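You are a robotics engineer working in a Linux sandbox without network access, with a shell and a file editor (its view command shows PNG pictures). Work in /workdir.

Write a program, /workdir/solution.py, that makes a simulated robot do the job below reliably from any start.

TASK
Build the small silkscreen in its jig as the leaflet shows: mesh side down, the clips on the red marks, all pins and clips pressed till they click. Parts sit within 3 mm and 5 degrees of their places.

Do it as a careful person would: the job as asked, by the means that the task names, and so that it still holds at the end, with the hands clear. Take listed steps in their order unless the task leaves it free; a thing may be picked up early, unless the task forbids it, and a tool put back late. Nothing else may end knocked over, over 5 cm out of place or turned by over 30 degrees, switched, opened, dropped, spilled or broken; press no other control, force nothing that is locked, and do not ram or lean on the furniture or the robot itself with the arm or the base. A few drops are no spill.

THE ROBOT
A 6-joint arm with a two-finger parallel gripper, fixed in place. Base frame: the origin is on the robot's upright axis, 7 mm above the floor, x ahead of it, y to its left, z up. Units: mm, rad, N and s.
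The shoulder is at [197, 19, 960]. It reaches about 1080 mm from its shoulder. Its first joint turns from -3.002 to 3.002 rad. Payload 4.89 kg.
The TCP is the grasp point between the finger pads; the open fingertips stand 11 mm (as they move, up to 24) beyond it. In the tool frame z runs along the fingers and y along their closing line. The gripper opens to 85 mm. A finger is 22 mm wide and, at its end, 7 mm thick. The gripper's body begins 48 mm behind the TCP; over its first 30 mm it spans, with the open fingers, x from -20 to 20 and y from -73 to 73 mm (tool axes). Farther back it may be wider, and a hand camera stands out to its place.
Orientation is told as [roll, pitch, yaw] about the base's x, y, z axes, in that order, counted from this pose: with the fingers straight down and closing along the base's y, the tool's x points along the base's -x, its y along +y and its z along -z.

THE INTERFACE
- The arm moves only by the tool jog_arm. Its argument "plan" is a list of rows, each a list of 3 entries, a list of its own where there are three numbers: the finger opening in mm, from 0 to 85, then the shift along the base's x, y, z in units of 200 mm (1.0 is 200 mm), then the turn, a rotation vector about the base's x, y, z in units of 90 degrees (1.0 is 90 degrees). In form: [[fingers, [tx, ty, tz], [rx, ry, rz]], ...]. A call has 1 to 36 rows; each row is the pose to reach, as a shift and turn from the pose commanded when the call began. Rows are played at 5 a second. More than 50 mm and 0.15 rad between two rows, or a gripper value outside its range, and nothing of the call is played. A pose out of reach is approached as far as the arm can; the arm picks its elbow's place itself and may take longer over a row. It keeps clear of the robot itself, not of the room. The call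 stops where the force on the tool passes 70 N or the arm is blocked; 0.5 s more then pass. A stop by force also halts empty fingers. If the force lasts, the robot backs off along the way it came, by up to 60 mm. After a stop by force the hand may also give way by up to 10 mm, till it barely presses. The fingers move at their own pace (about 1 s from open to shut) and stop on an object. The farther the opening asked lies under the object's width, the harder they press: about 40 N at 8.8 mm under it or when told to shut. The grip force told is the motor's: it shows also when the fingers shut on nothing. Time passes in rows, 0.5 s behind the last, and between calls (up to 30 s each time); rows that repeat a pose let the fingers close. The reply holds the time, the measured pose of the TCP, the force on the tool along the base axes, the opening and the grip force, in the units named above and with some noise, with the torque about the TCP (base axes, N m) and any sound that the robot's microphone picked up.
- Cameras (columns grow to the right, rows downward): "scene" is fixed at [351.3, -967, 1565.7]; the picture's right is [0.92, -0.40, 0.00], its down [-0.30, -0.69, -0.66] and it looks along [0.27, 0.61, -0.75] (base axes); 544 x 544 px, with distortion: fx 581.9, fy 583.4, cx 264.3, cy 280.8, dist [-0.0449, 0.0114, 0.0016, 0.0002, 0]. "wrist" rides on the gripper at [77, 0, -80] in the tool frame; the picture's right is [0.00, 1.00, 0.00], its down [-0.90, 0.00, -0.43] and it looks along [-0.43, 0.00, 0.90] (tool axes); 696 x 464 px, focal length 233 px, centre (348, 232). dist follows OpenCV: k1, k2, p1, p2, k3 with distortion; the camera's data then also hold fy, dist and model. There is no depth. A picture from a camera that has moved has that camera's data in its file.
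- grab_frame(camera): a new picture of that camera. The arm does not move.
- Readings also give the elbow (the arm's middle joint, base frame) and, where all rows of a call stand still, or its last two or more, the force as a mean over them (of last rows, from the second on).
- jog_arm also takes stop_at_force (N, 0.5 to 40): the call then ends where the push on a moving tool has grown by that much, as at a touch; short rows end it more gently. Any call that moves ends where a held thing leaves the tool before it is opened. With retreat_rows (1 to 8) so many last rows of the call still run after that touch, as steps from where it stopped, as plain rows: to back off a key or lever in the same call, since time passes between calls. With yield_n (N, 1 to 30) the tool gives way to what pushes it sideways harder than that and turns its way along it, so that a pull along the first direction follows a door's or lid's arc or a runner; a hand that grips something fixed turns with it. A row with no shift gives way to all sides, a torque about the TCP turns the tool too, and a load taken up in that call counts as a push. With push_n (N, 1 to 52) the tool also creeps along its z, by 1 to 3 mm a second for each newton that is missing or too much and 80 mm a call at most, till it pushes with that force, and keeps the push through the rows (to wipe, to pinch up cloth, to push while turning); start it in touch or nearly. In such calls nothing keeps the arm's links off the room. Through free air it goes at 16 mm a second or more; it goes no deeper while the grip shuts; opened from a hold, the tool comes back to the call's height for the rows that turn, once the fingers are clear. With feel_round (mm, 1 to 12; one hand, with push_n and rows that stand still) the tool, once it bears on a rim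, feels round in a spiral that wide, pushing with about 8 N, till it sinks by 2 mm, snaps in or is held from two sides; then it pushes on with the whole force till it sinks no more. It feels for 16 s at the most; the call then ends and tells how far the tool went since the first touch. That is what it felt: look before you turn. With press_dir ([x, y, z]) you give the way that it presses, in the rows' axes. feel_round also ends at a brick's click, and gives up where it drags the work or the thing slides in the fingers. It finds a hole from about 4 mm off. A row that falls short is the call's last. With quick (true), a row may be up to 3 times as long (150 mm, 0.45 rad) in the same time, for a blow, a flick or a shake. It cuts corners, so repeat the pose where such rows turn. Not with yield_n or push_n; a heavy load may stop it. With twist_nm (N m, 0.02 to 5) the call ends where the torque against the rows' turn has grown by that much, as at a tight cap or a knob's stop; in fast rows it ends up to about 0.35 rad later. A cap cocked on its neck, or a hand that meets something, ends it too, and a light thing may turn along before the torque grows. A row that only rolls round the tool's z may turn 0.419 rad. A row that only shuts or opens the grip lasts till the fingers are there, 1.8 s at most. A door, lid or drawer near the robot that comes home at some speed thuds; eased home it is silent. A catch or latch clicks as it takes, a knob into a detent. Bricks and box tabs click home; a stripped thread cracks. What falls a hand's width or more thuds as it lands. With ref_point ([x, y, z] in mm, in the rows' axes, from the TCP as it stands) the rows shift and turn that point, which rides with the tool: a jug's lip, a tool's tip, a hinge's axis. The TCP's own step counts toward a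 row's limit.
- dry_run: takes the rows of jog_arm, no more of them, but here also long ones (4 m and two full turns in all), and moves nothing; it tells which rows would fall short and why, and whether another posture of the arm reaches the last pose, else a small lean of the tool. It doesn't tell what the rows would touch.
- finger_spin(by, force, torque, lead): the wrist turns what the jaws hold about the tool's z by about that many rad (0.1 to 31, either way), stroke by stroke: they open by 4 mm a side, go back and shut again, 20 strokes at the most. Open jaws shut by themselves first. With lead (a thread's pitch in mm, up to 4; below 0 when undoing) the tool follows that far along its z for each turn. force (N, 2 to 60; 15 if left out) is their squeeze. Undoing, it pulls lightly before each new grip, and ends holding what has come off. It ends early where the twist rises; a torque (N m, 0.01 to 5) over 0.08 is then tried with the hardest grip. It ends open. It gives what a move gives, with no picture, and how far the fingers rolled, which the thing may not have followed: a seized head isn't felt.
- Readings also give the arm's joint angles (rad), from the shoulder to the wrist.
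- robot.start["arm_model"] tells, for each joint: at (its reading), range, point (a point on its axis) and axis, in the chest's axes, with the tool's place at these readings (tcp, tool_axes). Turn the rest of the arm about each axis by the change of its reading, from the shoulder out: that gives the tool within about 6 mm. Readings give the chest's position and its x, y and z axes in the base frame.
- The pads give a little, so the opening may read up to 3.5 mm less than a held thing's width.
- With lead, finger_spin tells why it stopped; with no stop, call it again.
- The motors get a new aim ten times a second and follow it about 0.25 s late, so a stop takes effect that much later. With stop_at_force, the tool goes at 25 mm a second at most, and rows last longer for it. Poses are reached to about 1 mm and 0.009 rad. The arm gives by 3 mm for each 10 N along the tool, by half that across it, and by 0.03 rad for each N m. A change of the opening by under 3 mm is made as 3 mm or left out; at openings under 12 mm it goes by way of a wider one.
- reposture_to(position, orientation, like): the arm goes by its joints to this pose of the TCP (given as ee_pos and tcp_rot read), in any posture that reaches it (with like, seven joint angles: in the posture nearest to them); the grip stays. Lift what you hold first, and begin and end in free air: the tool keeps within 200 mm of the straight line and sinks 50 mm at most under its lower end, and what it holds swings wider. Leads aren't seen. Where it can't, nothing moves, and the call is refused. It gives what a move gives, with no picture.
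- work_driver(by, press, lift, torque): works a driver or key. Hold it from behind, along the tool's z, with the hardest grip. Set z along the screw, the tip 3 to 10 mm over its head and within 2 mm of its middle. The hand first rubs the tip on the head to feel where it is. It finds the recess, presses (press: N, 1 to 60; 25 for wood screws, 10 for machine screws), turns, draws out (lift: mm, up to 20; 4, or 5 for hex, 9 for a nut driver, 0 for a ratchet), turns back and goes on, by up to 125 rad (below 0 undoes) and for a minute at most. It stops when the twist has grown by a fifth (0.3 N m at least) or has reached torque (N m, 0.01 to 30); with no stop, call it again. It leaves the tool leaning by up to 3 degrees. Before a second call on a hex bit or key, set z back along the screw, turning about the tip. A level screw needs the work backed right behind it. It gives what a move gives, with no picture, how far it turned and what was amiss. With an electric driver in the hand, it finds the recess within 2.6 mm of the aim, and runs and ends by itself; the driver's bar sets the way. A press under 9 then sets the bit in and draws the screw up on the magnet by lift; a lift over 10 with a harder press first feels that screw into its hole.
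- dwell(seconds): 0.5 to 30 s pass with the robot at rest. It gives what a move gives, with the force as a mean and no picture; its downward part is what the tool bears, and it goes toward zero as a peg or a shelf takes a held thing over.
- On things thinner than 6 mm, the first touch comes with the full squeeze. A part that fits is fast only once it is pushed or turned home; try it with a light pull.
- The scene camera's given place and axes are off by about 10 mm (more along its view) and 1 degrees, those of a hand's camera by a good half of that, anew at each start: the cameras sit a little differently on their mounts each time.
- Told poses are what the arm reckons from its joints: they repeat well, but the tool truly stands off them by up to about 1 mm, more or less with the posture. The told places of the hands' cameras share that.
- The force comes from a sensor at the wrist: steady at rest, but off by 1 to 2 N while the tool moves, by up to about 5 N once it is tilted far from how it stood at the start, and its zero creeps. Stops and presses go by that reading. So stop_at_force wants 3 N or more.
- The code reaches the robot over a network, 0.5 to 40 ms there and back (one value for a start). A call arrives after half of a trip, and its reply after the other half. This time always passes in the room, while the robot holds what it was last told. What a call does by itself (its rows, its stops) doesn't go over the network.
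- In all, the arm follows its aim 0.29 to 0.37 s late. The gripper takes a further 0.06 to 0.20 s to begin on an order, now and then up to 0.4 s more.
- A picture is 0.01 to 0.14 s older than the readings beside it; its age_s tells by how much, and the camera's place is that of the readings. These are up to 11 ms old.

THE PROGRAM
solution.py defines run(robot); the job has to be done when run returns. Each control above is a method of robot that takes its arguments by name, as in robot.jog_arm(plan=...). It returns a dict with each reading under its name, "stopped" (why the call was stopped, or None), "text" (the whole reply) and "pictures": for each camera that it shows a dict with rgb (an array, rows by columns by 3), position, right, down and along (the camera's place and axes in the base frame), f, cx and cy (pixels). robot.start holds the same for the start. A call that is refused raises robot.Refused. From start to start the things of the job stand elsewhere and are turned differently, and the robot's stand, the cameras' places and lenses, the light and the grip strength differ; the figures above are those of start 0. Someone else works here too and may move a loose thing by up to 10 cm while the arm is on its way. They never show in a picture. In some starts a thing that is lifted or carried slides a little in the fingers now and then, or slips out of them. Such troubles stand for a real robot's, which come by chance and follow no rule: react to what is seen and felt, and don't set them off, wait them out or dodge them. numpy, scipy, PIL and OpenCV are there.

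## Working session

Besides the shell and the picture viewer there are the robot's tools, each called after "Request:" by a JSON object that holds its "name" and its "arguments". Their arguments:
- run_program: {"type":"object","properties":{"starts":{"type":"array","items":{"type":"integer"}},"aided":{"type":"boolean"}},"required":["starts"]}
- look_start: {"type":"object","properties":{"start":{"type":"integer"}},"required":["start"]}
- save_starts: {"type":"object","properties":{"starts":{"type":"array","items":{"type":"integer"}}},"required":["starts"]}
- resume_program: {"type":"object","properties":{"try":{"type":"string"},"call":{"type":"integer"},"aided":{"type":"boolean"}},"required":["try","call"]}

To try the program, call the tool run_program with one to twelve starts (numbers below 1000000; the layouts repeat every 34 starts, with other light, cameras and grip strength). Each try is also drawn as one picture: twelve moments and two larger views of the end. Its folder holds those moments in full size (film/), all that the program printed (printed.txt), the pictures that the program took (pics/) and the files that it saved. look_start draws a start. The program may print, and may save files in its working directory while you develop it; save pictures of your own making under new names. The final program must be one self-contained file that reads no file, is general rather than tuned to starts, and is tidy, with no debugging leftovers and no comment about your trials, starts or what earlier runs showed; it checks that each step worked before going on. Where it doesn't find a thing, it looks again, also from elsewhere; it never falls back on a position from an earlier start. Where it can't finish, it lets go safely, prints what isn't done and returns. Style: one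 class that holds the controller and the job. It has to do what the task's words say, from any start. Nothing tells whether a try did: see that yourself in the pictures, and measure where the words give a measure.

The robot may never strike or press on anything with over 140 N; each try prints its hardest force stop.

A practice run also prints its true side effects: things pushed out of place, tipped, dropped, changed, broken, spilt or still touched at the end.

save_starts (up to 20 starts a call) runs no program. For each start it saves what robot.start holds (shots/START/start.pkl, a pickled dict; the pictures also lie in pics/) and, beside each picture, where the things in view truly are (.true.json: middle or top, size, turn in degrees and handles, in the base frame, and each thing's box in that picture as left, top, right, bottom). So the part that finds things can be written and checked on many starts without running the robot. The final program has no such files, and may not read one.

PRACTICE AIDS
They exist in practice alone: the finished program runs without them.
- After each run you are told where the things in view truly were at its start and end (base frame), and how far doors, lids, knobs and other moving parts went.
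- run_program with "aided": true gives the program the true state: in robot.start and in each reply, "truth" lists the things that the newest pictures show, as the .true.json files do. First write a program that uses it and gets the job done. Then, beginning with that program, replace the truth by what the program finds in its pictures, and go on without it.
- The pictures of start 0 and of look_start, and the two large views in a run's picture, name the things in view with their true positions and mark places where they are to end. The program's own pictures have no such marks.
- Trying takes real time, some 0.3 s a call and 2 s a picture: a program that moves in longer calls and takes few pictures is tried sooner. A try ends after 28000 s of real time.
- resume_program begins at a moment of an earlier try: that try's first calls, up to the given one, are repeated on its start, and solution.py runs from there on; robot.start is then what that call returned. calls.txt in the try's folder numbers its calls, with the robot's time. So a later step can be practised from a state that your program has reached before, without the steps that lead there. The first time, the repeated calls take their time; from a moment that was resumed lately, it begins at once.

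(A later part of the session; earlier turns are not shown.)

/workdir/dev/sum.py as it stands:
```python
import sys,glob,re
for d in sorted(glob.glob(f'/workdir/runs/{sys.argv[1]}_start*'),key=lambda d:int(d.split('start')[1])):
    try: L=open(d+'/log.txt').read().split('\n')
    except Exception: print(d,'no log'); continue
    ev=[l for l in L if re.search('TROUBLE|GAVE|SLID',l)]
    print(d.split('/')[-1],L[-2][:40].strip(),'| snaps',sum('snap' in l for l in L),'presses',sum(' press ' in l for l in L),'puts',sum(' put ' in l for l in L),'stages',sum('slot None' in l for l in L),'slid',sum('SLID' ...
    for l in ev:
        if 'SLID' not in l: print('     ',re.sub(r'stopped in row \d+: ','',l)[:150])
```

Request:
{"name": "run_program", "arguments": {"starts": [0,2,3,7,8,15,16,28], "aided": true}}

```text
start 0: the program ran to its end; ended at 797 s after 523 calls; force stops 0; side effects: none; picture: runs/016_start0/film.png
truly, at the start (base frame, mm): long frame bar middle [687.0, -241.0, 743.0], turned -1.0 degrees; short frame bar middle [470.0, -180.0, 743.0], turned -83.0 degrees; long frame bar middle [541.0, -201.0, 743.0], turned 96.0 degrees; short frame bar middle [724.0, -95.0, 743.0], turned -162.0 degrees; yellow mesh panel middle [739.0, -644.0, 743.0], turned -86.0 degrees; corner pin middle [493.0, -485.0, 740.0], turned 90.0 degrees; corner pin middle [490.0, -292.0, 741.0], turned 164.0 degrees; corner pin middle [634.0, -189.0, 740.0], turned -22.0 degrees; corner pin middle [558.0, -518.0, 740.0], turned 99.0 degrees; red frame clip middle [509.0, -599.0, 741.0], turned -42.0 degrees; red frame clip middle [578.0, -451.0, 741.0], turned -140.0 degrees; red frame clip middle [541.0, -676.0, 741.0], turned 50.0 degrees; red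 frame clip middle [621.0, -587.0, 741.0], turned -82.0 degrees
truly, at the end (base frame, mm): long frame bar middle [764.0, -389.0, 752.0], turned -85.0 degrees; short frame bar middle [703.0, -489.0, 752.0], turned 5.0 degrees; long frame bar middle [627.0, -401.0, 752.0], turned 95.0 degrees; short frame bar middle [687.0, -302.0, 752.0], turned -175.0 degrees; yellow mesh panel middle [696.0, -396.0, 752.0], turned 94.0 degrees; corner pin middle [635.0, -494.0, 759.0], turned -122.0 degrees; corner pin middle [756.0, -296.0, 759.0], turned 21.0 degrees; corner pin middle [771.0, -483.0, 759.0], turned 80.0 degrees; corner pin middle [619.0, -307.0, 759.0], turned 140.0 degrees; red frame clip middle [627.0, -361.0, 758.0], turned -85.0 degrees; red frame clip middle [633.0, -441.0, 758.0], turned -86.0 degrees; red frame clip middle [764.0, -430.0, 758.0], turned -85.0 degrees; red frame clip middle [758.0, -351.0, 758.0], turned -85.0 degrees; silkscreen leaflet middle [927.0, -388.0, 866.0], turned -84.0 degrees

start 2: the program ran to its end; ended at 543 s after 361 calls; force stops 0; side effects: sf pin0 on the floor; picture: runs/016_start2/film.png
truly, at the start (base frame, mm): long frame bar middle [599.0, -405.0, 740.0], turned -8.0 degrees; short frame bar middle [452.0, -283.0, 740.0], turned 73.0 degrees; long frame bar middle [613.0, -332.0, 740.0], turned 2.0 degrees; short frame bar middle [391.0, -317.0, 740.0], turned -95.0 degrees; yellow mesh panel middle [588.0, -799.0, 740.0], turned -9.0 degrees; corner pin middle [422.0, -656.0, 738.0], turned -2.0 degrees; corner pin middle [477.0, -603.0, 737.0], turned 20.0 degrees; corner pin middle [609.0, -438.0, 737.0], turned 89.0 degrees; corner pin middle [438.0, -700.0, 737.0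], turned -167.0 degrees; red frame clip middle [462.0, -753.0, 738.0], turned -43.0 degrees; red frame clip middle [481.0, -465.0, 738.0], turned 125.0 degrees; red frame clip middle [362.0, -700.0, 738.0], turned -9.0 degrees; red frame clip middle [386.0, -836.0, 738.0], turned -164.0 degrees
truly, at the end (base frame, mm): long frame bar middle [661.0, -580.0, 749.0], turned -96.0 degrees; short frame bar middle [584.0, -667.0, 749.0], turned -6.0 degrees; long frame bar middle [524.0, -567.0, 749.0], turned -96.0 degrees; short frame bar middle [602.0, -480.0, 749.0], turned -6.0 degrees; yellow mesh panel middle [588.0, -799.0, 740.0], turned -9.0 degrees; corner pin middle [670.0, -487.0, 756.0], turned 43.0 degrees; red frame clip middle [462.0, -753.0, 738.0], turned -43.0 degrees; red frame clip middle [362.0, -700.0, 738.0], turned -9.0 degrees; red frame clip middle [386.0, -836.0, 738.0], turned -164.0 degrees; worn rubber middle [566.0, -964.0, 735.0], turned -5.0 degrees; new rubber middle [385.0, -1006.0, 735.0], turned -95.0 degrees; long squeegee middle [550.0, -1158.0, 759.0], turned -95.0 degrees; squeegee leaflet middle [760.0, -1178.0, 863.0], turned -95.0 degrees; scrap tray middle [365.0, -1271.0, 743.0], turned -95.0 degrees; clamp bar middle [540.0, -1333.0, 734.0], turned -5.0 degrees; silkscreen leaflet middle [850.0, -674.0, 863.0], turned -86.0 degrees
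Not done: no pin can be taken

start 3: the program ran to its end; ended at 775 s after 468 calls; force stops 0; side effects: none; picture: runs/016_start3/film.png
truly, at the start (base frame, mm): long frame bar middle [673.0, -376.0, 757.0], turned 10.0 degrees; short frame bar middle [389.0, -322.0, 757.0], turned -103.0 degrees; long frame bar middle [714.0, -289.0, 757.0], turned -164.0 degrees; short frame bar middle [460.0, -357.0, 757.0], turned -95.0 degrees; yellow mesh panel middle [654.0, -779.0, 757.0], turned -92.0 degrees; corner pin middle [385.0, -445.0, 754.0], turned 49.0 degrees; corner pin middle [479.0, -803.0, 755.0], turned 133.0 degrees; corner pin middle [388.0, -676.0, 754.0], turned -177.0 degrees; corner pin middle [527.0, -299.0, 754.0], turned 77.0 degrees; red frame clip middle [397.0, -566.0, 755.0], turned 12.0 degrees; red frame clip middle [431.0, -828.0, 755.0], turned -21.0 degrees; red frame clip middle [508.0, -699.0, 755.0], turned 45.0 degrees; red frame clip middle [556.0, -790.0, 755.0], turned -2.0 degrees; brass thumb nut middle [482.0, -29.0, 754.0], turned -88.0 degrees; green pilot lens middle [553.0, 4.0, 773.0], turned -88.0 degrees; brass thumb nut middle [480.0, 27.0, 754.0], turned -88.0 degrees
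truly, at the end (base frame, mm): long frame bar middle [679.0, -556.0, 766.0], turned -88.0 degrees; short frame bar middle [608.0, -463.0, 766.0], turned -179.0 degrees; long frame bar middle [541.0, -559.0, 766.0], turned -88.0 degrees; short frame bar middle [613.0, -652.0, 766.0], turned -179.0 degrees; yellow mesh panel middle [610.0, -558.0, 766.0], turned -89.0 degrees; corner pin middle [682.0, -650.0, 772.0], turned -91.0 degrees; corner pin middle [539.0, -465.0, 772.0], turned 128.0 degrees; corner pin middle [677.0, -462.0, 773.0], turned 56.0 degrees; corner pin middle [544.0, -653.0, 772.0], turned -125.0 degrees; red frame clip middle [544.0, -519.0, 772.0], turned 91.0 degrees; red frame clip middle [546.0, -599.0, 772.0], turned 90.0 degrees; red frame clip middle [675.0, -516.0, 772.0], turned -89.0 degrees; red frame clip middle [677.0, -596.0, 772.0], turned -88.0 degrees; silkscreen leaflet middle [850.0, -657.0, 880.0], turned -92.0 degrees; worn rubber middle [631.0, -948.0, 751.0], turned 2.0 degrees

start 7: the program ran to its end; ended at 631 s after 399 calls; force stops 0; side effects: none; picture: runs/016_start7/film.png
truly, at the start (base frame, mm): long frame bar middle [613.0, 206.0, 744.0], turned 176.0 degrees; short frame bar middle [545.0, 350.0, 744.0], turned -69.0 degrees; long frame bar middle [768.0, 269.0, 744.0], turned 7.0 degrees; short frame bar middle [826.0, 342.0, 744.0], turned 172.0 degrees; yellow mesh panel middle [760.0, -148.0, 744.0], turned 3.0 degrees; corner pin middle [642.0, 174.0, 749.0], turned 164.0 degrees; corner pin middle [617.0, 56.0, 742.0], turned -114.0 degrees; corner pin middle [857.0, -37.0, 742.0], turned -4.0 degrees; corner pin middle [550.0, 143.0, 741.0], turned -133.0 degrees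; red frame clip middle [635.0, -235.0, 742.0], turned -75.0 degrees; red frame clip middle [550.0, -113.0, 742.0], turned 20.0 degrees; red frame clip middle [529.0, 56.0, 742.0], turned 33.0 degrees; red frame clip middle [786.0, -273.0, 742.0], turned -3.0 degrees; new rubber middle [567.0, -394.0, 739.0], turned -92.0 degrees; worn rubber middle [745.0, -341.0, 739.0], turned -2.0 degrees
truly, at the end (base frame, mm): long frame bar middle [678.0, 52.0, 753.0], turned 88.0 degrees; short frame bar middle [744.0, -44.0, 753.0], turned -2.0 degrees; long frame bar middle [816.0, 48.0, 753.0], turned -92.0 degrees; short frame bar middle [750.0, 144.0, 753.0], turned 178.0 degrees; yellow mesh panel middle [760.0, -148.0, 744.0], turned 3.0 degrees; corner pin middle [555.0, 277.0, 749.0], turned 4.0 degrees; corner pin middle [681.0, 146.0, 760.0], turned -164.0 degrees; corner pin middle [642.0, 248.0, 742.0], turned -32.0 degrees; corner pin middle [819.0, 142.0, 760.0], turned 106.0 degrees; red frame clip middle [635.0, -235.0, 742.0], turned -75.0 degrees; red frame clip middle [550.0, -113.0, 742.0], turned 20.0 degrees; red frame clip middle [529.0, 56.0, 742.0], turned 33.0 degrees; framed glass middle [855.0, 502.0, 740.0], turned -2.0 degrees; brass thumb nut middle [647.0, 586.0, 742.0], turned -92.0 degrees; green pilot lens middle [720.0, 615.0, 760.0], turned -92.0 degrees; red fuse carrier middle [722.0, 655.0, 755.0], turned -92.0 degrees
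Not done: a pin isn't where it was

start 8: the program ran to its end; ended at 710 s after 434 calls; force stops 0; side effects: none; picture: runs/016_start8/film.png
truly, at the start (base frame, mm): long frame bar middle [714.0, -173.0, 742.0], turned 16.0 degrees; short frame bar middle [453.0, -278.0, 742.0], turned 85.0 degrees; long frame bar middle [697.0, -241.0, 742.0], turned 4.0 degrees; short frame bar middle [547.0, -256.0, 742.0], turned -73.0 degrees; yellow mesh panel middle [687.0, -674.0, 742.0], turned 4.0 degrees; corner pin middle [529.0, -689.0, 739.0], turned -72.0 degrees; corner pin middle [488.0, -535.0, 740.0], turned 152.0 degrees; corner pin middle [582.0, -550.0, 743.0], turned 162.0 degrees; corner pin middle [553.0, -498.0, 739.0], turned 37.0 degrees; red frame clip middle [509.0, -743.0, 740.0], turned 15.0 degrees; red frame clip middle [612.0, -778.0, 740.0], turned -103.0 degrees; red frame clip middle [490.0, -631.0, 740.0], turned -105.0 degrees; red frame clip middle [632.0, -333.0, 740.0], turned 145.0 degrees; green pilot lens middle [608.0, 85.0, 758.0], turned -87.0 degrees; brass thumb nut middle [538.0, 50.0, 740.0], turned -87.0 degrees; red fuse carrier middle [606.0, 125.0, 753.0], turned -87.0 degrees
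truly, at the end (base frame, mm): long frame bar middle [612.0, -479.0, 751.0], turned 93.0 degrees; short frame bar middle [676.0, -381.0, 751.0], turned 3.0 degrees; long frame bar middle [749.0, -471.0, 751.0], turned -87.0 degrees; short frame bar middle [685.0, -569.0, 751.0], turned 3.0 degrees; yellow mesh panel middle [687.0, -674.0, 742.0], turned 4.0 degrees; corner pin middle [607.0, -385.0, 758.0], turned -82.0 degrees; corner pin middle [754.0, -560.0, 770.0], turned 75.0 degrees; corner pin middle [617.0, -573.0, 758.0], turned -114.0 degrees; red frame clip middle [509.0, -743.0, 740.0], turned 15.0 degrees; red frame clip middle [612.0, -778.0, 740.0], turned -103.0 degrees; red frame clip middle [490.0, -631.0, 740.0], turned -105.0 degrees; red frame clip middle [632.0, -333.0, 740.0], turned 145.0 degrees; silkscreen leaflet middle [971.0, -443.0, 865.0], turned -77.0 degrees; worn rubber middle [712.0, -865.0, 737.0], turned 3.0 degrees
Not done: no pin can be taken

start 15: the program ran to its end; ended at 550 s after 310 calls; force stops 0; side effects: none; picture: runs/016_start15/film.png
truly, at the start (base frame, mm): long frame bar middle [624.0, -213.0, 756.0], turned 1.0 degrees; short frame bar middle [429.0, -267.0, 756.0], turned -82.0 degrees; long frame bar middle [650.0, -257.0, 756.0], turned 0.0 degrees; short frame bar middle [492.0, -278.0, 756.0], turned -90.0 degrees; yellow mesh panel middle [583.0, -715.0, 756.0], turned -3.0 degrees; corner pin middle [650.0, -308.0, 752.0], turned 87.0 degrees; corner pin middle [607.0, -361.0, 756.0], turned 107.0 degrees; corner pin middle [760.0, -507.0, 754.0], turned 160.0 degrees; corner pin middle [489.0, -445.0, 752.0], turned -103.0 degrees; red frame clip middle [397.0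, -474.0, 753.0], turned -119.0 degrees; red frame clip middle [418.0, -709.0, 753.0], turned -59.0 degrees; red frame clip middle [446.0, -619.0, 753.0], turned 143.0 degrees; red frame clip middle [502.0, -500.0, 753.0], turned 91.0 degrees
truly, at the end (base frame, mm): long frame bar middle [693.0, -486.0, 765.0], turned -88.0 degrees; short frame bar middle [628.0, -582.0, 765.0], turned 2.0 degrees; long frame bar middle [556.0, -491.0, 765.0], turned -88.0 degrees; short frame bar middle [622.0, -395.0, 765.0], turned -178.0 degrees; yellow mesh panel middle [583.0, -715.0, 756.0], turned -3.0 degrees; corner pin middle [607.0, -361.0, 756.0], turned 107.0 degrees; corner pin middle [577.0, -237.0, 754.0], turned -116.0 degrees; red frame clip middle [418.0, -709.0, 753.0], turned -59.0 degrees; red frame clip middle [502.0, -500.0, 753.0], turned 91.0 degrees; worn rubber middle [645.0, -879.0, 750.0], turned 2.0 degrees; new rubber middle [471.0, -943.0, 750.0], turned -88.0 degrees; long squeegee middle [654.0, -1073.0, 774.0], turned -88.0 degrees; squeegee leaflet middle [865.0, -1066.0, 878.0], turned -88.0 degrees; silkscreen leaflet middle [870.0, -520.0, 878.0], turned -85.0 degrees; scrap tray middle [485.0, -1208.0, 758.0], turned -88.0 degrees
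Not done: a pin isn't where it was

start 16: the program ran to its end; ended at 646 s after 426 calls; force stops 0; side effects: none; picture: runs/016_start16/film.png
truly, at the start (base frame, mm): long frame bar middle [601.0, -362.0, 753.0], turned -7.0 degrees; short frame bar middle [473.0, -237.0, 753.0], turned 94.0 degrees; long frame bar middle [610.0, -298.0, 753.0], turned 0.0 degrees; short frame bar middle [591.0, -245.0, 753.0], turned -175.0 degrees; yellow mesh panel middle [549.0, -761.0, 754.0], turned 11.0 degrees; corner pin middle [394.0, -559.0, 750.0], turned -59.0 degrees; corner pin middle [535.0, -190.0, 751.0], turned 138.0 degrees; corner pin middle [393.0, -292.0, 750.0], turned 83.0 degrees; corner pin middle [573.0, -650.0, 750.0], turned -66.0 degrees; red frame clip middle [387.0, -710.0, 751.0], turned -2.0 degrees; red frame clip middle [598.0, -659.0, 751.0], turned -77.0 degrees; red frame clip middle [695.0, -661.0, 751.0], turned -94.0 degrees; red frame clip middle [377.0, -775.0, 751.0], turned -178.0 degrees
truly, at the end (base frame, mm): long frame bar middle [662.0, -513.0, 763.0], turned -90.0 degrees; short frame bar middle [593.0, -419.0, 762.0], turned 180.0 degrees; long frame bar middle [524.0, -513.0, 763.0], turned 90.0 degrees; short frame bar middle [593.0, -607.0, 762.0], turned 180.0 degrees; yellow mesh panel middle [549.0, -761.0, 754.0], turned 11.0 degrees; corner pin middle [394.0, -559.0, 750.0], turned -59.0 degrees; corner pin middle [523.0, -607.0, 769.0], turned -133.0 degrees; corner pin middle [524.0, -419.0, 769.0], turned 135.0 degrees; corner pin middle [661.0, -419.0, 769.0], turned -75.0 degrees; red frame clip middle [387.0, -710.0, 751.0], turned -2.0 degrees; red frame clip middle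 [598.0, -659.0, 751.0], turned -77.0 degrees; red frame clip middle [695.0, -661.0, 751.0], turned -94.0 degrees; red frame clip middle [377.0, -775.0, 751.0], turned -178.0 degrees; framed glass middle [690.0, -58.0, 749.0], turned 0.0 degrees; green pilot lens middle [552.0, 51.0, 769.0], turned -90.0 degrees; brass thumb nut middle [480.0, 20.0, 751.0], turned -90.0 degrees
Not done: a pin isn't where it was

start 28: the program ran to its end; ended at 544 s after 353 calls; force stops 1, the hardest at 149 N; side effects: none; picture: runs/016_start28/film.png
truly, at the start (base frame, mm): long frame bar middle [625.0, -402.0, 745.0], turned -5.0 degrees; short frame bar middle [443.0, -330.0, 745.0], turned 87.0 degrees; long frame bar middle [646.0, -273.0, 745.0], turned -162.0 degrees; short frame bar middle [491.0, -326.0, 745.0], turned -89.0 degrees; yellow mesh panel middle [667.0, -756.0, 745.0], turned 8.0 degrees; corner pin middle [515.0, -635.0, 742.0], turned 24.0 degrees; corner pin middle [514.0, -459.0, 743.0], turned 133.0 degrees; corner pin middle [497.0, -686.0, 742.0], turned -32.0 degrees; corner pin middle [499.0, -747.0, 742.0], turned 135.0 degrees; red frame clip middle [419.0, -677.0, 743.0], turned 102.0 degrees; red frame clip middle [408.0, -495.0, 743.0], turned 96.0 degrees; red frame clip middle [621.0, -880.0, 743.0], turned -100.0 degrees; red frame clip middle [421.0, -771.0, 743.0], turned -7.0 degrees
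truly, at the end (base frame, mm): long frame bar middle [700.0, -557.0, 754.0], turned -91.0 degrees; short frame bar middle [629.0, -650.0, 754.0], turned -1.0 degrees; long frame bar middle [561.0, -555.0, 754.0], turned 89.0 degrees; short frame bar middle [632.0, -462.0, 754.0], turned -1.0 degrees; yellow mesh panel middle [667.0, -756.0, 745.0], turned 8.0 degrees; corner pin middle [560.0, -649.0, 761.0], turned -134.0 degrees; corner pin middle [698.0, -651.0, 761.0], turned 69.0 degrees; corner pin middle [673.0, -588.0, 752.0], turned -51.0 degrees; corner pin middle [563.0, -461.0, 761.0], turned 137.0 degrees; red frame clip middle [419.0, -677.0, 743.0], turned 102.0 degrees; red frame clip middle [408.0, -495.0, 743.0], turned 96.0 degrees; red frame clip middle [621.0, -880.0, 743.0], turned -100.0 degrees; red frame clip middle [421.0, -771.0, 743.0], turned -7.0 degrees; silkscreen leaflet middle [902.0, -503.0, 868.0], turned -83.0 degrees; worn rubber middle [634.0, -947.0, 740.0], turned -1.0 degrees
Not done: a pin can't be looked at
```

```bash
cd /workdir; python dev/sum.py 016
```

```text
016_start0 797 DONE | snaps 8 presses 9 puts 18 stages 2 slid 10
       320 TROUBLE a pin isn't where it was None [-246.34 -143.2    59.12]
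       406 TROUBLE a pin isn't where it was None [352.88  39.33  55.22]
       482 TROUBLE a pin isn't where it was None [-332.66  -78.11   59.32]
016_start2 543 GAVE UP no pin can be taken | snaps 3 presses 4 puts 12 stages 2 slid 4
       347 TROUBLE a pin doesn't sit in its place None [-94.91 -67.98  76.42]
       462 TROUBLE no pin can be taken None [370.13 -44.08  41.32]
       504 TROUBLE a pin isn't where it was None [209.82 166.14  73.82]
       541 TROUBLE no pin can be taken None [369.82 -43.    43.32]
       543 GAVE UP no pin can be taken
016_start3 775 DONE | snaps 8 presses 8 puts 14 stages 1 slid 4
        76 TROUBLE a long bar was moved None [-179.59   67.11   59.22]
       412 TROUBLE stopped on the way the held thing left the tool; the commanded pose is now the measured one [-213.17  -90.33   73.32]
016_start7 631 GAVE UP a pin isn't where it was | snaps 2 presses 2 puts 14 stages 6 slid 4
       214 TROUBLE a pin isn't where it was None [ -66.51 -123.32   63.22]
       293 TROUBLE a pin isn't where it was None [-269.45 -221.83   61.82]
       402 TROUBLE a pin isn't where it was None [-220.71 -167.2    59.22]
       629 TROUBLE a pin isn't where it was None [-234.4   -91.76   88.82]
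       631 GAVE UP a pin isn't where it was
016_start8 710 GAVE UP no pin can be taken | snaps 3 presses 5 puts 13 stages 3 slid 3
        76 TROUBLE a long bar was moved None [-232.74   28.36   59.62]
       394 TROUBLE a pin isn't where it was None [-269.63  -78.99   61.42]
       584 TROUBLE a pin doesn't sit in its place None [95.36 65.58 67.92]
       646 TROUBLE a pin isn't where it was None [181.83 193.17 110.42]
       708 TROUBLE no pin can be taken None [109.57 214.33 130.72]
       710 GAVE UP no pin can be taken
016_start15 550 GAVE UP a pin isn't where it was | snaps 1 presses 1 puts 7 stages 2 slid 2
       244 TROUBLE stopped on the way the held thing left the tool; the commanded pose is now the measured one [ 21.55 -47.3   86.82]
       344 TROUBLE a pin isn't where it was None [-198.66  -67.98   60.02]
       417 TROUBLE a pin isn't where it was None [ 90.97 134.73  91.72]
       548 TROUBLE a pin isn't where it was None [366.39   9.81  64.42]
       550 GAVE UP a pin isn't where it was
016_start16 646 GAVE UP a pin isn't where it was | snaps 3 presses 3 puts 17 stages 1 slid 9
        83 TROUBLE stopped on the way the held thing left the tool; the commanded pose is now the measured one [-1.12 69.16 52.32]
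       408 TROUBLE a pin didn't go in None [-104.61  -79.4    66.62]
       554 TROUBLE a pin isn't where it was None [  75.4  -247.43   58.12]
       596 TROUBLE a pin isn't where it was None [375.7   48.41  70.22]
       644 TROUBLE a pin isn't where it was None [-360.81   66.11   58.32]
       646 GAVE UP a pin isn't where it was
016_start28 544 GAVE UP a pin can't be looked at | snaps 3 presses 4 puts 10 stages 2 slid 6
       329 TROUBLE a pin doesn't sit in its place None [ 94.5  -69.69  76.62]
       474 TROUBLE a pin can't be looked at None [95.89 67.86 54.62]
       503 TROUBLE a pin can't be looked at None [ 89.86  87.56 158.82]
       536 TROUBLE a pin can't be looked at None [103.88  62.59 158.42]
       544 GAVE UP a pin can't be looked at
```

```bash
cd /workdir && awk '$1>=290' runs/016_start28/log.txt | cut -c1-170 | head -42; grep -n -i "force" runs/016_start28/calls.txt | head -3
```

```text
 296 inspect pin [54, 55] merit 0.63 tilt 77.9 [ 130.46 -133.88   -1.59] T [-0.1 -0.2 -0.4] tilt 76/78
 296   way cost 1.9 slot 1 lean 41/35 cam high 32.0 32.0
 301   hover 56 [-0.76  0.08 -0.02] support 0.61
 305   shut short -0.2 15.6 45.8
 306   in hand 57 [-0.1   0.75  0.04] sure 0.93 w 15.6 T [ 0.6 -0.1  0.5] tilt 76/76
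 316   in hand 58 [-1.06  1.79  0.04] sure 0.96 w 15.6 T [-0.2 -0.8 -0.3] tilt 1/0
 316   SLID
 319   put (0, 0) short 1.5 [0.14 0.72] [2.5 0.  6.8]
 328   press 52 touch -4.6 end [-0.25  1.04 -4.6 ]
 329 TROUBLE a pin doesn't sit in its place None [ 94.5  -69.69  76.62]
 357 found [('pa', 0.8), ('cl', 0.81), ('cl', 0.75), ('cl', 0.72), ('cl', 0.71), ('pi', np.float32(0.7)), ('pi', np.float32(0.56)), ('pi', np.float32(0.31))] missing [] 5
 369 inspect pin [74, 75] merit 0.67 tilt 79.8 [  81.92 -116.44   -1.11] T [-0.6 -0.6 -0.9] tilt 76/80
 369   way cost 3.2 slot 1 lean 41/35 cam high 22.0 32.0
 377   hover 76 [-0.53 -0.85  0.  ] support 0.68
 381   shut short -0.0 15.6 45.9
 382   in hand 77 [0.16 0.44 0.05] sure 0.81 w 15.6 T [ 0.1  0.3 -0.7] tilt 76/76
 389   in hand 78 [-1.61  2.36  0.05] sure 0.97 w 15.6 T [ 0.2 -0.4 -0.6] tilt 0/0
 389   SLID
 393   put (0, 0) short 2.6 [0.09 0.62] [ 0.9 -1.   1.9]
 404   press 52 touch 11.7 end [ 3.95 -2.66 -0.5 ] heard: snap
 413 inspect pin [79, 80] merit 0.62 tilt 85.5 [ -97.88 -115.09   -1.8 ] T [-0.7 -0.3  0.4] tilt 92/86
 413   way cost 5.5 slot None lean 0/0 cam low 46.695542540958975 46.695542540958975 ROUGH
 416   hover 81 [-0.68 -0.49  0.01] support 0.71
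 421   shut short -0.9 29.9 46.7
 428   put (0, 0) short -1.6 [-0.25 -0.48] [-0.3  0.1  0.3]
 438 inspect pin [82, 83] merit 0.67 tilt 89.8 [-207.52 -119.11   -0.86] T [ 0.4  0.2 -0.8] tilt 92/90
 438   way cost 4.6 slot 0 lean 48/44 cam high 32.0 32.0
 448   hover 84 [-0.13  0.22 -0.03] support 0.54
 452   shut short -0.5 15.2 45.6
 454   in hand 85 [-0.49  1.16  0.04] sure 0.74 w 15.2 T [ 0.8 -0.9 -0.5] tilt 92/92
 458   in hand 86 [-0.85  1.65  0.03] sure 0.95 w 15.2 T [ 0.  -0.6 -0.8] tilt 0/0
 458   SLID
 461   put (0, 0) short 2.4 [ 0.1  -0.25] [0.2 2.3 7. ]
 473   press 52 touch 11.8 end [-1.23 -1.33 -0.4 ] heard: snap
 474 TROUBLE a pin can't be looked at None [95.89 67.86 54.62]
 503 found [('pa', 0.78), ('cl', 0.82), ('cl', 0.78), ('cl', 0.75), ('cl', 0.74), ('pi', np.float32(0.34))] missing [] 87 101
 503 TROUBLE a pin can't be looked at None [ 89.86  87.56 158.82]
 536 found [('pa', 0.77), ('cl', 0.76), ('cl', 0.75), ('cl', 0.74), ('cl', 0.69), ('pi', np.float32(0.32))] missing [] 102 116
 536 TROUBLE a pin can't be looked at None [103.88  62.59 158.42]
 544 GAVE UP a pin can't be looked at
```

```bash
cd /workdir && awk '{t=$2; if ((t>392 && t<406)||(t>460 && t<475)) printf "%s:%.1f(%.1f) ", $1,t,t-p; p=t}' runs/016_start28/calls.txt; echo; for s in 0 7 15 16; do echo == $s; grep -B1 "isn't where" runs/016_start$s/log.txt | grep inspect | cut -c1-140; done; echo; grep -h -A1 "put (" runs/016_start16/log.txt | awk '$1>370 && $1<410' | cut -c1-120
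```

```text
243:392.9(2.4) 244:394.3(1.4) 245:395.4(1.1) 246:398.2(2.8) 247:399.3(1.1) 248:400.7(1.4) 249:403.7(3.0) 250:404.8(1.1) 283:461.4(2.0) 284:463.3(1.9) 285:464.4(1.1) 286:466.8(2.4) 287:467.9(1.1) 288:469.4(1.5) 289:472.9(3.5) 290:473.9(1.0) 
== 0
 320 inspect pin [59, 60] merit 0.33 tilt 73.9 [-192.54 -133.72   -1.24] T [1.4 1.9 1.5] tilt 92/74
 406 inspect pin [81] merit 0.25 tilt 105.2 [380.17 121.46   2.03] T [-79.3 281.1  14.4] tilt 1/105
 482 inspect pin [102, 103] merit 0.03 tilt 90.5 [-279.78  -61.05   -0.78] T [ 9.1 -4.8 -0.9] tilt 76/91
== 7
 214 inspect pin [44, 45] merit 0.01 tilt 179.6 [-119.58 -104.75    3.  ] T [-23.1 -22.4  -0.6] tilt 180/180
 293 inspect pin [66, 67] merit 0.11 tilt 179.3 [-219.9  -196.48    2.06] T [-1.3  0.7  0.4] tilt 180/179
 402 inspect pin [91, 92] merit 0.02 tilt 89.7 [-187.28 -118.84   -0.64] T [-1.8 11.5 -1.4] tilt 76/90
 629 inspect pin [131, 132] merit 0.03 tilt 75.3 [-190.86 -119.33   -1.38] T [7.3 0.3 1.2] tilt 92/75
== 15
 344 inspect pin [68, 69] merit 0.27 tilt 87.7 [-250.31  -44.55   -0.45] T [ 1.9  3.9 -0.1] tilt 92/88
 417 inspect pin [85, 86] merit 0.34 tilt 87.3 [162.04 173.47  32.6 ] T [-172.1  140.6  -18.1] tilt 180/87
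 548 inspect pin [109] merit 0.24 tilt 104.0 [460.69  43.73  27.17] T [-124.5  365.8  -11.7] tilt 1/104
== 16
 554 inspect pin [109, 110] merit 0.35 tilt 100.0 [  44.66 -200.      1.09] T [ 0.   1.1 -3.5] tilt 76/100
 596 inspect pin [126] merit 0.08 tilt 93.8 [392.29 122.52   0.11] T [-191.6  296.6   16.9] tilt 0/94
 644 inspect pin [142, 143] merit 0.19 tilt 104.4 [-355.1   121.53    1.22] T [ -54.9 -256.4   15.1] tilt 0/104

 384   put (0, 0) short 9.2 [-0.64  0.24] [-0.9 -0.9  1.5]
 385   in hand 76 [-0.75  1.41  0.02] sure 0.82 w 15.6 T [-1.7  1.7  0.4] tilt 3/0
 388   put (1, 0) short 8.6 [ 0.37 -0.4 ] [-0.6 -0.8  1.6]
 389   in hand 77 [-0.21  0.1  -0.01] sure 0.91 w 15.6 T [-2.1  3.6  1.6] tilt 4/0
 392   put (-1, 0) short 8.4 [ 0.13 -0.24] [-0.2 -1.1  1.9]
 393   in hand 78 [-0.25  0.36 -0.01] sure 0.90 w 15.6 T [-2.7  3.7  1.2] tilt 3/0
 395   put (0, 1) short 8.5 [-0.52  0.35] [ 0.  -0.5  1.4]
 396   in hand 79 [-0.35  0.26 -0.01] sure 0.90 w 15.6 T [-2.3  2.9  0.9] tilt 3/0
 399   put (0, -1) short 8.6 [ 0.42 -0.48] [-0.4 -0.8  1.3]
 400   in hand 80 [-0.19  0.39 -0.  ] sure 0.87 w 15.6 T [-2.1  3.3  0.8] tilt 3/0
 403   put (2, 0) short 8.7 [0.53 0.62] [-0.9 -1.1  1.9]
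 404   in hand 81 [-0.27  0.42 -0.01] sure 0.92 w 15.6 T [-2.8  3.   1.7] tilt 3/0
 407   put (-2, 0) short 8.4 [-0.83 -0.26] [-1.2 -1.   2.1]
 408 TROUBLE a pin didn't go in None [-104.61  -79.4    66.62]
```

```bash
cd /workdir && ls src dev && wc -l src/*.py && cat src/a_head.py src/b_shapes.py src/c_arm.py
```

```text
dev:
ba.py
base.py
jig0.pkl
jigs.pkl
lib.py
log.py
meas.py
meas2.py
mk.sh
mont.py
sum.py
t1.py
t10.py
t11.py
t12.py
t13.py
t14.py
t15.py
t16.py
t2.py
t3.py
t4.py
t5.py
t6.py
t7.py
t8.py
t9.py
v1.py
vv.py
worlds.pkl
x1.py
x2.py
x3.py
x4.py
x5.py
x6.py

src:
a_head.py
b_shapes.py
c_arm.py
d_vision.py
e_detect.py
f_grasp.py
k_motion.py
l_look.py
m_find.py
n_job.py
o_job.py
  134 src/a_head.py
  131 src/b_shapes.py
   78 src/c_arm.py
  144 src/d_vision.py
  149 src/e_detect.py
   65 src/f_grasp.py
  108 src/k_motion.py
   91 src/l_look.py
   45 src/m_find.py
   78 src/n_job.py
  214 src/o_job.py
 1237 total
"""Builds the small silkscreen in its jig: long bars, short bars, pins, mesh panel, clips.

Units are mm, rad and N. Poses are 4 x 4 matrices in the robot's base frame. The jig's frame
has its origin in the middle of the board's top, x along the long bars and y away from the robot.
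Parts are found and measured by fitting their edges to the hand camera's pictures.
"""
import itertools
from types import SimpleNamespace

import cv2
import numpy as np
from scipy.spatial.transform import Rotation

X, Y, Z = np.eye(3)
SIGNS = (1, -1)
CORNERS = list(itertools.product(SIGNS, SIGNS))
DOWN = np.diag([-1.0, 1.0, -1.0])
NO_BOXES = np.zeros((0, 5, 3))

BENCH_GUESS = 738.0
BOARD, RACK_HEIGHT, BAR_HEIGHT, CLIP_HEIGHT, HEAD_HEIGHT = 9.0, 16.0, 20.0, 14.7, 11.0
RACK_AT = (-10.0, -165.0)
PAD_GIVE = 0.3
FULL_STRETCH = 806.0
HOVER = 40.0
SURVEY = [(-100, 40), (-300, 40), (-200, -95), (-300, -210), (-100, -210), (0, -95),
          (100, -210), (290, -210), (200, -95), (290, 40), (100, 40)]

# How high over its place a part is let go, and how much higher it may stop and still have entered.
LET_GO = {"long bar": 0.0, "short bar": 0.0, "pin": 9.0, "panel": 10.0, "clip": 1.0}
ENTERED = {"long bar": 7.0, "short bar": 7.0, "pin": 5.0, "panel": 4.0, "clip": 5.0}
SURE = {"long bar": 0.45, "short bar": 0.42, "pin": 0.25, "panel": 0.42, "clip": 0.33}


# ---- Poses and boxes ----

def rot(vector):
    return cv2.Rodrigues(np.asarray(vector, float))[0]


def rotvec(matrix):
    return Rotation.from_matrix(matrix[:3, :3]).as_rotvec()


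def pose(position=(0, 0, 0), turn=(0, 0, 0)):
    """A pose from a position and a rotation vector or matrix."""
    out = np.eye(4)
    out[:3, :3] = turn if np.ndim(turn) == 2 else rot(turn)
    out[:3, 3] = position
    return out


def inverse(frame):
    return pose(-frame[:3, :3].T @ frame[:3, 3], frame[:3, :3].T)


def apply(frame, points):
    return np.asarray(points, float) @ frame[:3, :3].T + frame[:3, 3]


def shifted(frame, shift):
    return pose(frame[:3, 3] + shift, frame[:3, :3])


def nudged(frame, twist):
    """The pose shifted by twist[:3] and turned about its own origin by twist[3:]."""
    return pose(frame[:3, 3] + twist[:3], rot(twist[3:]) @ frame[:3, :3])


def difference(frame, reference):
    """The twist that nudges reference into frame."""
    return np.r_[frame[:3, 3] - reference[:3, 3], rotvec(frame @ inverse(reference))]


def heading(frame, axis=0):
    return np.arctan2(frame[1, axis], frame[0, axis])


def wrap(angle):
    return (angle + np.pi) % (2 * np.pi) - np.pi


def unit(vectors):
    return vectors / np.maximum(np.linalg.norm(vectors, axis=-1, keepdims=True), 1e-9)


def norm(vector):
    return float(np.linalg.norm(vector))


def box(x, y, z):
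    """A box from three ranges. Its rows are the three axes, the middle and the half sizes."""
    low, high = np.array([x, y, z], float).T
    return np.vstack([np.eye(3), (low + high) / 2, abs(high - low) / 2])


def beam(start, end, across, half):
    along = unit(end - start)
    return np.array([along, across, np.cross(along, across), (start + end) / 2,
                     [norm(end - start) / 2, half, half]])


def moved(frame, boxes):
    out = np.array(boxes, float)
    out[:, :4] = out[:, :4] @ frame[:3, :3].T
    out[:, 3] += frame[:3, 3]
    return out


def gaps(boxes, others, far=30.0):
    """For each box its distance from the nearest of the others; below 0 where they overlap."""
    offset = others[None, :, 3] - boxes[:, None, 3]
    outside = np.maximum(abs(np.einsum("ijk,jak->ija", offset, others[:, :3])) - others[:, 4], 0)
    rough = np.linalg.norm(outside, axis=2) - np.linalg.norm(boxes[:, 4], axis=1)[:, None]
    i, j = np.nonzero(rough < far)
    out = np.full(len(boxes), far)
    if len(i):
        a, b = boxes[i], others[j]
        mixed = unit(np.cross(a[:, :3, None], b[:, None, :3] + 1e-7)).reshape(-1, 9, 3)
        axes = np.concatenate([a[:, :3], b[:, :3], mixed], axis=1)
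        span = sum(abs(axes @ c[:, :3].transpose(0, 2, 1)) @ c[:, 4, :, None] for c in (a, b))
        np.minimum.at(out, i, (abs(axes @ offset[i, j, :, None]) - span).max(axis=(1, 2)))
    return out


def hidden(eye, points, boxes, slack=0.4):
    """Which of the points lie behind or inside one of the boxes, seen from the eye."""
    if len(boxes) == 0 or len(points) == 0:
        return np.zeros(len(points), bool)
    start = np.einsum("bak,bk->ba", boxes[:, :3], eye - boxes[:, 3])
    way = ((points - eye) @ boxes[:, :3].reshape(-1, 3).T).reshape(len(points), -1, 3) + 1e-9
    middle, half = -start / way, (boxes[:, 4] - slack) / abs(way)
    enter, leave = (middle - half).max(axis=2), (middle + half).min(axis=2)
    return ((enter < leave) & (enter < 1) & (enter > 0)).any(axis=1)


# ---- Shapes: boxes for their bulk, and edge samples of (point, tangent, face normal) ----

def line(start, end, normal):
    start, end = np.array(start, float), np.array(end, float)
    length, along = norm(end - start), unit(end - start)
    count = int(np.clip(length / 3.5, 1, 18))
    steps = np.linspace(2.0, length - 2.0, count) if count > 1 else [length / 2]
    return [(start + step * along, along, normal) for step in steps]


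def face(corners, normal):
    return sum((line(a, b, normal) for a, b in zip(corners, corners[1:] + corners[:1])), [])


def rectangle(half_x, half_y, z, normal=Z):
    return face([(half_x, half_y, z), (-half_x, half_y, z), (-half_x, -half_y, z), (half_x, -half_y, z)], normal)


def ring(x, y, z, radius, normal=Z):
    spokes = [rot(Z * angle) @ X for angle in np.arange(12) * np.pi / 6]
    return [((x, y, z) + radius * spoke, np.cross(Z, spoke), normal) for spoke in spokes]


def prism(right_side, half):
    """The edges of a profile in x and z, given by its right side from below, drawn out along y."""
    profile = right_side + [(-x, z) for x, z in right_side[::-1]]
    edges = sum((face([(x, s * half, z) for x, z in profile], s * Y) for s in SIGNS), [])
    for (a, b), (c, d) in zip(profile, profile[1:] + profile[:1]):
        edges += face([(a, half, b), (c, half, d), (c, -half, d), (a, -half, b)], unit(np.array([d - b, 0.0, a - c])))
    return edges


def shape(boxes, edges):
    return SimpleNamespace(boxes=np.array(boxes), edges=np.array(edges, float))


def jig_shape():
    boxes, edges = [box((-122, 122), (-97, 97), (-BOARD, 0))], rectangle(122, 97, 0)
    for s, t in CORNERS:
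        boxes += [box((s * 75.2, s * 117.8), (t * 80.9, t * 92.9), (0, 9)),
                  box((s * 105.8, s * 117.8), (t * 50.4, t * 92.9), (0, 9))]
        edges += ring(s * 55, t * 89, 0.3, 3.7)
        edges += line((s * 75.2, t * 80.9, 0), (s * 105.8, t * 80.9, 0), -t * Y)
        edges += line((s * 105.8, t * 50.4, 0), (s * 105.8, t * 80.9, 0), -s * X)
        edges += line((s * 75.2, t * 80.9, 0), (s * 75.2, t * 92.9, 0), -s * X)
        edges += line((s * 105.8, t * 50.4, 0), (s * 117.8, t * 50.4, 0), -t * Y)
    return shape(boxes, edges)


def rack_shape():
    holes = sum((ring(x, 0, RACK_HEIGHT, 4.1) for x in (-66, -22, 22, 66)), [])
    return shape([box((-90, 90), (-16, 16), (0, RACK_HEIGHT))], rectangle(90, 16, RACK_HEIGHT) + holes)


def bar_shape(length, shoulder, lap):
    """A bar with half laps at both ends; lap is the range of heights that they keep."""
    low, high = (length, shoulder) if lap[0] == 0 else (shoulder, length)
    edges = prism([(low, 0), (low, 10), (high, 10), (high, BAR_HEIGHT)], 11)
    for s in SIGNS:
        edges += ring(s * (length - 11), 0, lap[0], 4.1, -Z) + ring(s * (length - 11), 0, lap[1], 4.1)
    return shape([box((-shoulder, shoulder), (-11, 11), (0, BAR_HEIGHT)), box((-length, length), (-11, 11), lap)], edges)


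def panel_shape():
    boxes = [box((-82.2, 82.2), (-57.2, 57.2), (0, 1.5))]
    edges = rectangle(82.2, 57.2, BAR_HEIGHT) + rectangle(76.1, 51.1, BAR_HEIGHT)
    for s in SIGNS:
        boxes += [box((-82.2, 82.2), (s * 51.1, s * 57.2), (0, BAR_HEIGHT)),
                  box((s * 76.1, s * 82.2), (-57.2, 57.2), (0, BAR_HEIGHT))]
    for (s, t), x in itertools.product(CORNERS, (28, 52)):
        edges += line((s * x, t * 51.1, BAR_HEIGHT), (s * x, t * 57.2, BAR_HEIGHT), Z) * 2
    return shape(boxes, edges)


def clip_shape():
    boxes = [box((-18.1, 18.1), (-12, 12), (12.2, CLIP_HEIGHT))]
    boxes += [box((s * 14.9, s * 18.1), (-12, 12), (0, CLIP_HEIGHT)) for s in SIGNS]
    return shape(boxes, prism([(14.9, 12.2), (14.9, 0), (18.1, 0), (18.1, CLIP_HEIGHT)], 12))


def pin_shape():
    rings = [(z, 8) for z in (11, 8, 5.5, 3, 0)] + [(11, 4)] + [(z, 4) for z in (-3, -6, -9, -12, -15)] + [(-18, 2.3)]
    return shape([box((-7.5, 7.5), (-7.5, 7.5), (0, HEAD_HEIGHT)), box((-3.5, 3.5), (-3.5, 3.5), (-18, 0))],
                 sum((ring(0, 0, z, radius) for z, radius in rings), []))


def pin_outline(eye):
    """A pin's outline seen from the eye, both in the pin's frame, whose origin is under the head."""
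    toward = unit(eye * (1, 1, 0) + 1e-6)
    side, slope = np.cross(Z, toward), eye[2] / (norm(eye[:2]) + 1e-6)
    covered = 6.9 * abs(slope) + (slope > 0)
    edges = []
    for s in SIGNS:
        edges += [(s * 8 * side + z * Z, Z) for z in (1.5, 3.5, 5.5, 7.5, 9.5)]
        edges += [(s * 4 * side - z * Z, Z) for z in np.arange(2.0, 15.0, 2.0) if z > covered or slope < 0]
        edges += [(s * 3.15 * side - 16.5 * Z, unit(s * 1.7 * side + 3 * Z))] if slope < 2 else []
    far = -toward if slope > 0 else toward
    arcs = [(HEAD_HEIGHT, 8, far, np.linspace(-1.25, 1.25, 9)), (0, 8, -far, np.linspace(-1.25, 1.25, 9))]
    for z, radius, middle, angles in arcs + ([(-18, 2.3, -far, (-0.7, 0, 0.7))] if slope < 2 else []):
        for angle in angles:
            spoke = np.cos(angle) * middle + np.sin(angle) * side
            if z != 0 or slope > 0 or abs(angle) > 0.55:
                edges.append((radius * spoke + z * Z, (-spoke[1], spoke[0], 0)))
    return np.array([(point, tangent, unit(eye)) for point, tangent in edges])


SHAPES = {"jig": jig_shape(), "rack": rack_shape(), "long bar": bar_shape(105, 82.6, (0, 10)),
          "short bar": bar_shape(80, 57.6, (10, 20)), "panel": panel_shape(), "clip": clip_shape(), "pin": pin_shape()}


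# The parts' places in the jig's frame, in the leaflet's order.
PLACES = {"long bar": [pose((0, s * 69, 0)) for s in SIGNS],
          "short bar": [pose((s * 94, 0, 0), Z * np.pi / 2) for s in SIGNS],
          "pin": [pose((s * 94, t * 69, BAR_HEIGHT)) for s, t in CORNERS],
          "panel": [pose()],
          "clip": [pose((s * 40, t * 65.6, 22.5 - CLIP_HEIGHT), Z * np.pi / 2) for s, t in CORNERS]}


def thing(kind, place):
    return SimpleNamespace(kind=kind, pose=place, slot=None, askew=False, fetched=0)


def bulk(things):
    return np.concatenate([NO_BOXES] + [moved(item.pose, SHAPES[item.kind].boxes) for item in things])


def leaflet_box(foot, half=212):
    """A leaflet that leans back from the x axis of foot, with its stand behind it."""
    return moved(foot @ pose(turn=-0.44 * X), [box((-half, half), (0, 110), (0, 300))])[0]


# ---- The hand and the arm ----

def fingertip(opening):
    """How far the fingertips stand beyond the TCP."""
    return np.sqrt(57.5 ** 2 - (opening / 2 - 5.7) ** 2) - 33


def hand_boxes(opening):
    """The hand in the tool's frame; the first two boxes are the finger pads."""
    tip, y = fingertip(opening), opening / 2
    boxes = [box((-11, 11), (s * y, s * (y + 7.5)), (tip - 38, tip)) for s in SIGNS]
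    for s in SIGNS:
        boxes += [box((-9, 9), (s * y, s * (y + 11)), (tip - 38, tip - 9)),
                  box((-9, 9), (s * y, s * (y + 19)), (tip - 45, tip - 18)),
                  box((-14, 14), (s * (y + 2), s * (y + 32)), (tip - 58, tip - 33)),
                  box((-20, 20), (s * (y * 0.5 + 5), s * (y * 0.3 + 61)), (-92, tip - 55))]
    return np.array(boxes + [box((-38, 38), (-40, 40), (-300, -72)), box((38, 100), (-22, 22), (-112, -70)),
                             box((-70, -38), (-20, 20), (-128, -82))])


def posture(tool):
    """The arm's posture for a tool pose, with the elbow and the wrist up."""
    axis = tool[:3, 2]
    wrist = tool[:3, 3] - 242 * axis - (60, 0, 960)
    swing = np.arctan2(wrist[1], wrist[0]) - np.arcsin(134 / max(norm(wrist[:2]), 135))
    ahead, left = np.array([[np.cos(swing), np.sin(swing), 0], [-np.sin(swing), np.cos(swing), 0]])
    out = unit(np.cross(axis, left))
    end = wrist - 100 * out
    stretch = np.hypot(end @ ahead, end[2])
    roll = np.arctan2(out @ tool[:3, 1], -out @ tool[:3, 0])
    return SimpleNamespace(swing=swing, roll=roll, stretch=stretch, ahead=ahead, left=left, out=out, end=end,
                           feasible=280 < stretch < FULL_STRETCH and abs(roll) < 2.95 and abs(swing) < 2.9)


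def arm_boxes(tool):
    """The wrist joints and the forearm in the base frame."""
    arm = posture(tool)
    spread = np.arccos(np.clip((425 ** 2 + arm.stretch ** 2 - 392 ** 2) / (2 * 425 * arm.stretch), -1, 1))
    rise = np.arctan2(arm.end[2], arm.end @ arm.ahead) + spread
    end = arm.end + (60, 0, 960)
    elbow = 425 * (np.cos(rise) * arm.ahead + np.sin(rise) * Z) + (60, 0, 960)
    return np.array([beam(end - 55 * arm.out, end + 100 * arm.out, arm.left, 38),
                     beam(end - 185 * arm.left, end, arm.out, 42),
                     beam(end - 134 * arm.left, elbow, arm.left, 42)])


def lean_and_yaw(tool):
    """A tool's lean from straight down as a rotation vector, and its yaw within the wrist's range."""
    axis = np.cross(-Z, tool[:3, 2])
    lean = unit(axis) * np.arctan2(norm(axis), -tool[2, 2])
    arm = posture(tool)
    middle = arm.swing - arm.roll
    return lean, middle + wrap(heading(rot(-lean) @ tool[:3, :3] @ DOWN) - middle)


def tool_pose(position, yaw, lean=(0, 0, 0)):
    """A tool pose; with no lean the fingers point down and the camera lies opposite to yaw."""
    return pose(position, rot(lean) @ rot(Z * yaw) @ DOWN)


def outward(point):
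    """The rotation vector that leans a tool's fingers away from the robot by 1 rad."""
    return np.cross(unit((point - 60 * X) * (1, 1, 0)), Z)


def backed(tool, distance):
    """The tool drawn upward along the faces of its pads."""
    return shifted(tool, distance * unit(Z - tool[2, 1] * tool[:3, 1]))


def between(start, goal, step=47.0, turn=0.14):
    """Poses in even steps from start to goal, turning the way that the wrist's range allows."""
    (lean, yaw), (last_lean, last_yaw) = lean_and_yaw(start), lean_and_yaw(goal)
    shift, tilt, spin = goal[:3, 3] - start[:3, 3], last_lean - lean, last_yaw - yaw
    count = int(max(norm(shift) / step, np.hypot(norm(tilt) + 0.6 * abs(spin) * min(norm(tilt), 0.5), spin) / turn)) + 1
    return [tool_pose(start[:3, 3] + shift * k, yaw + spin * k, lean + tilt * k) for k in np.arange(1, count + 1) / count]
```

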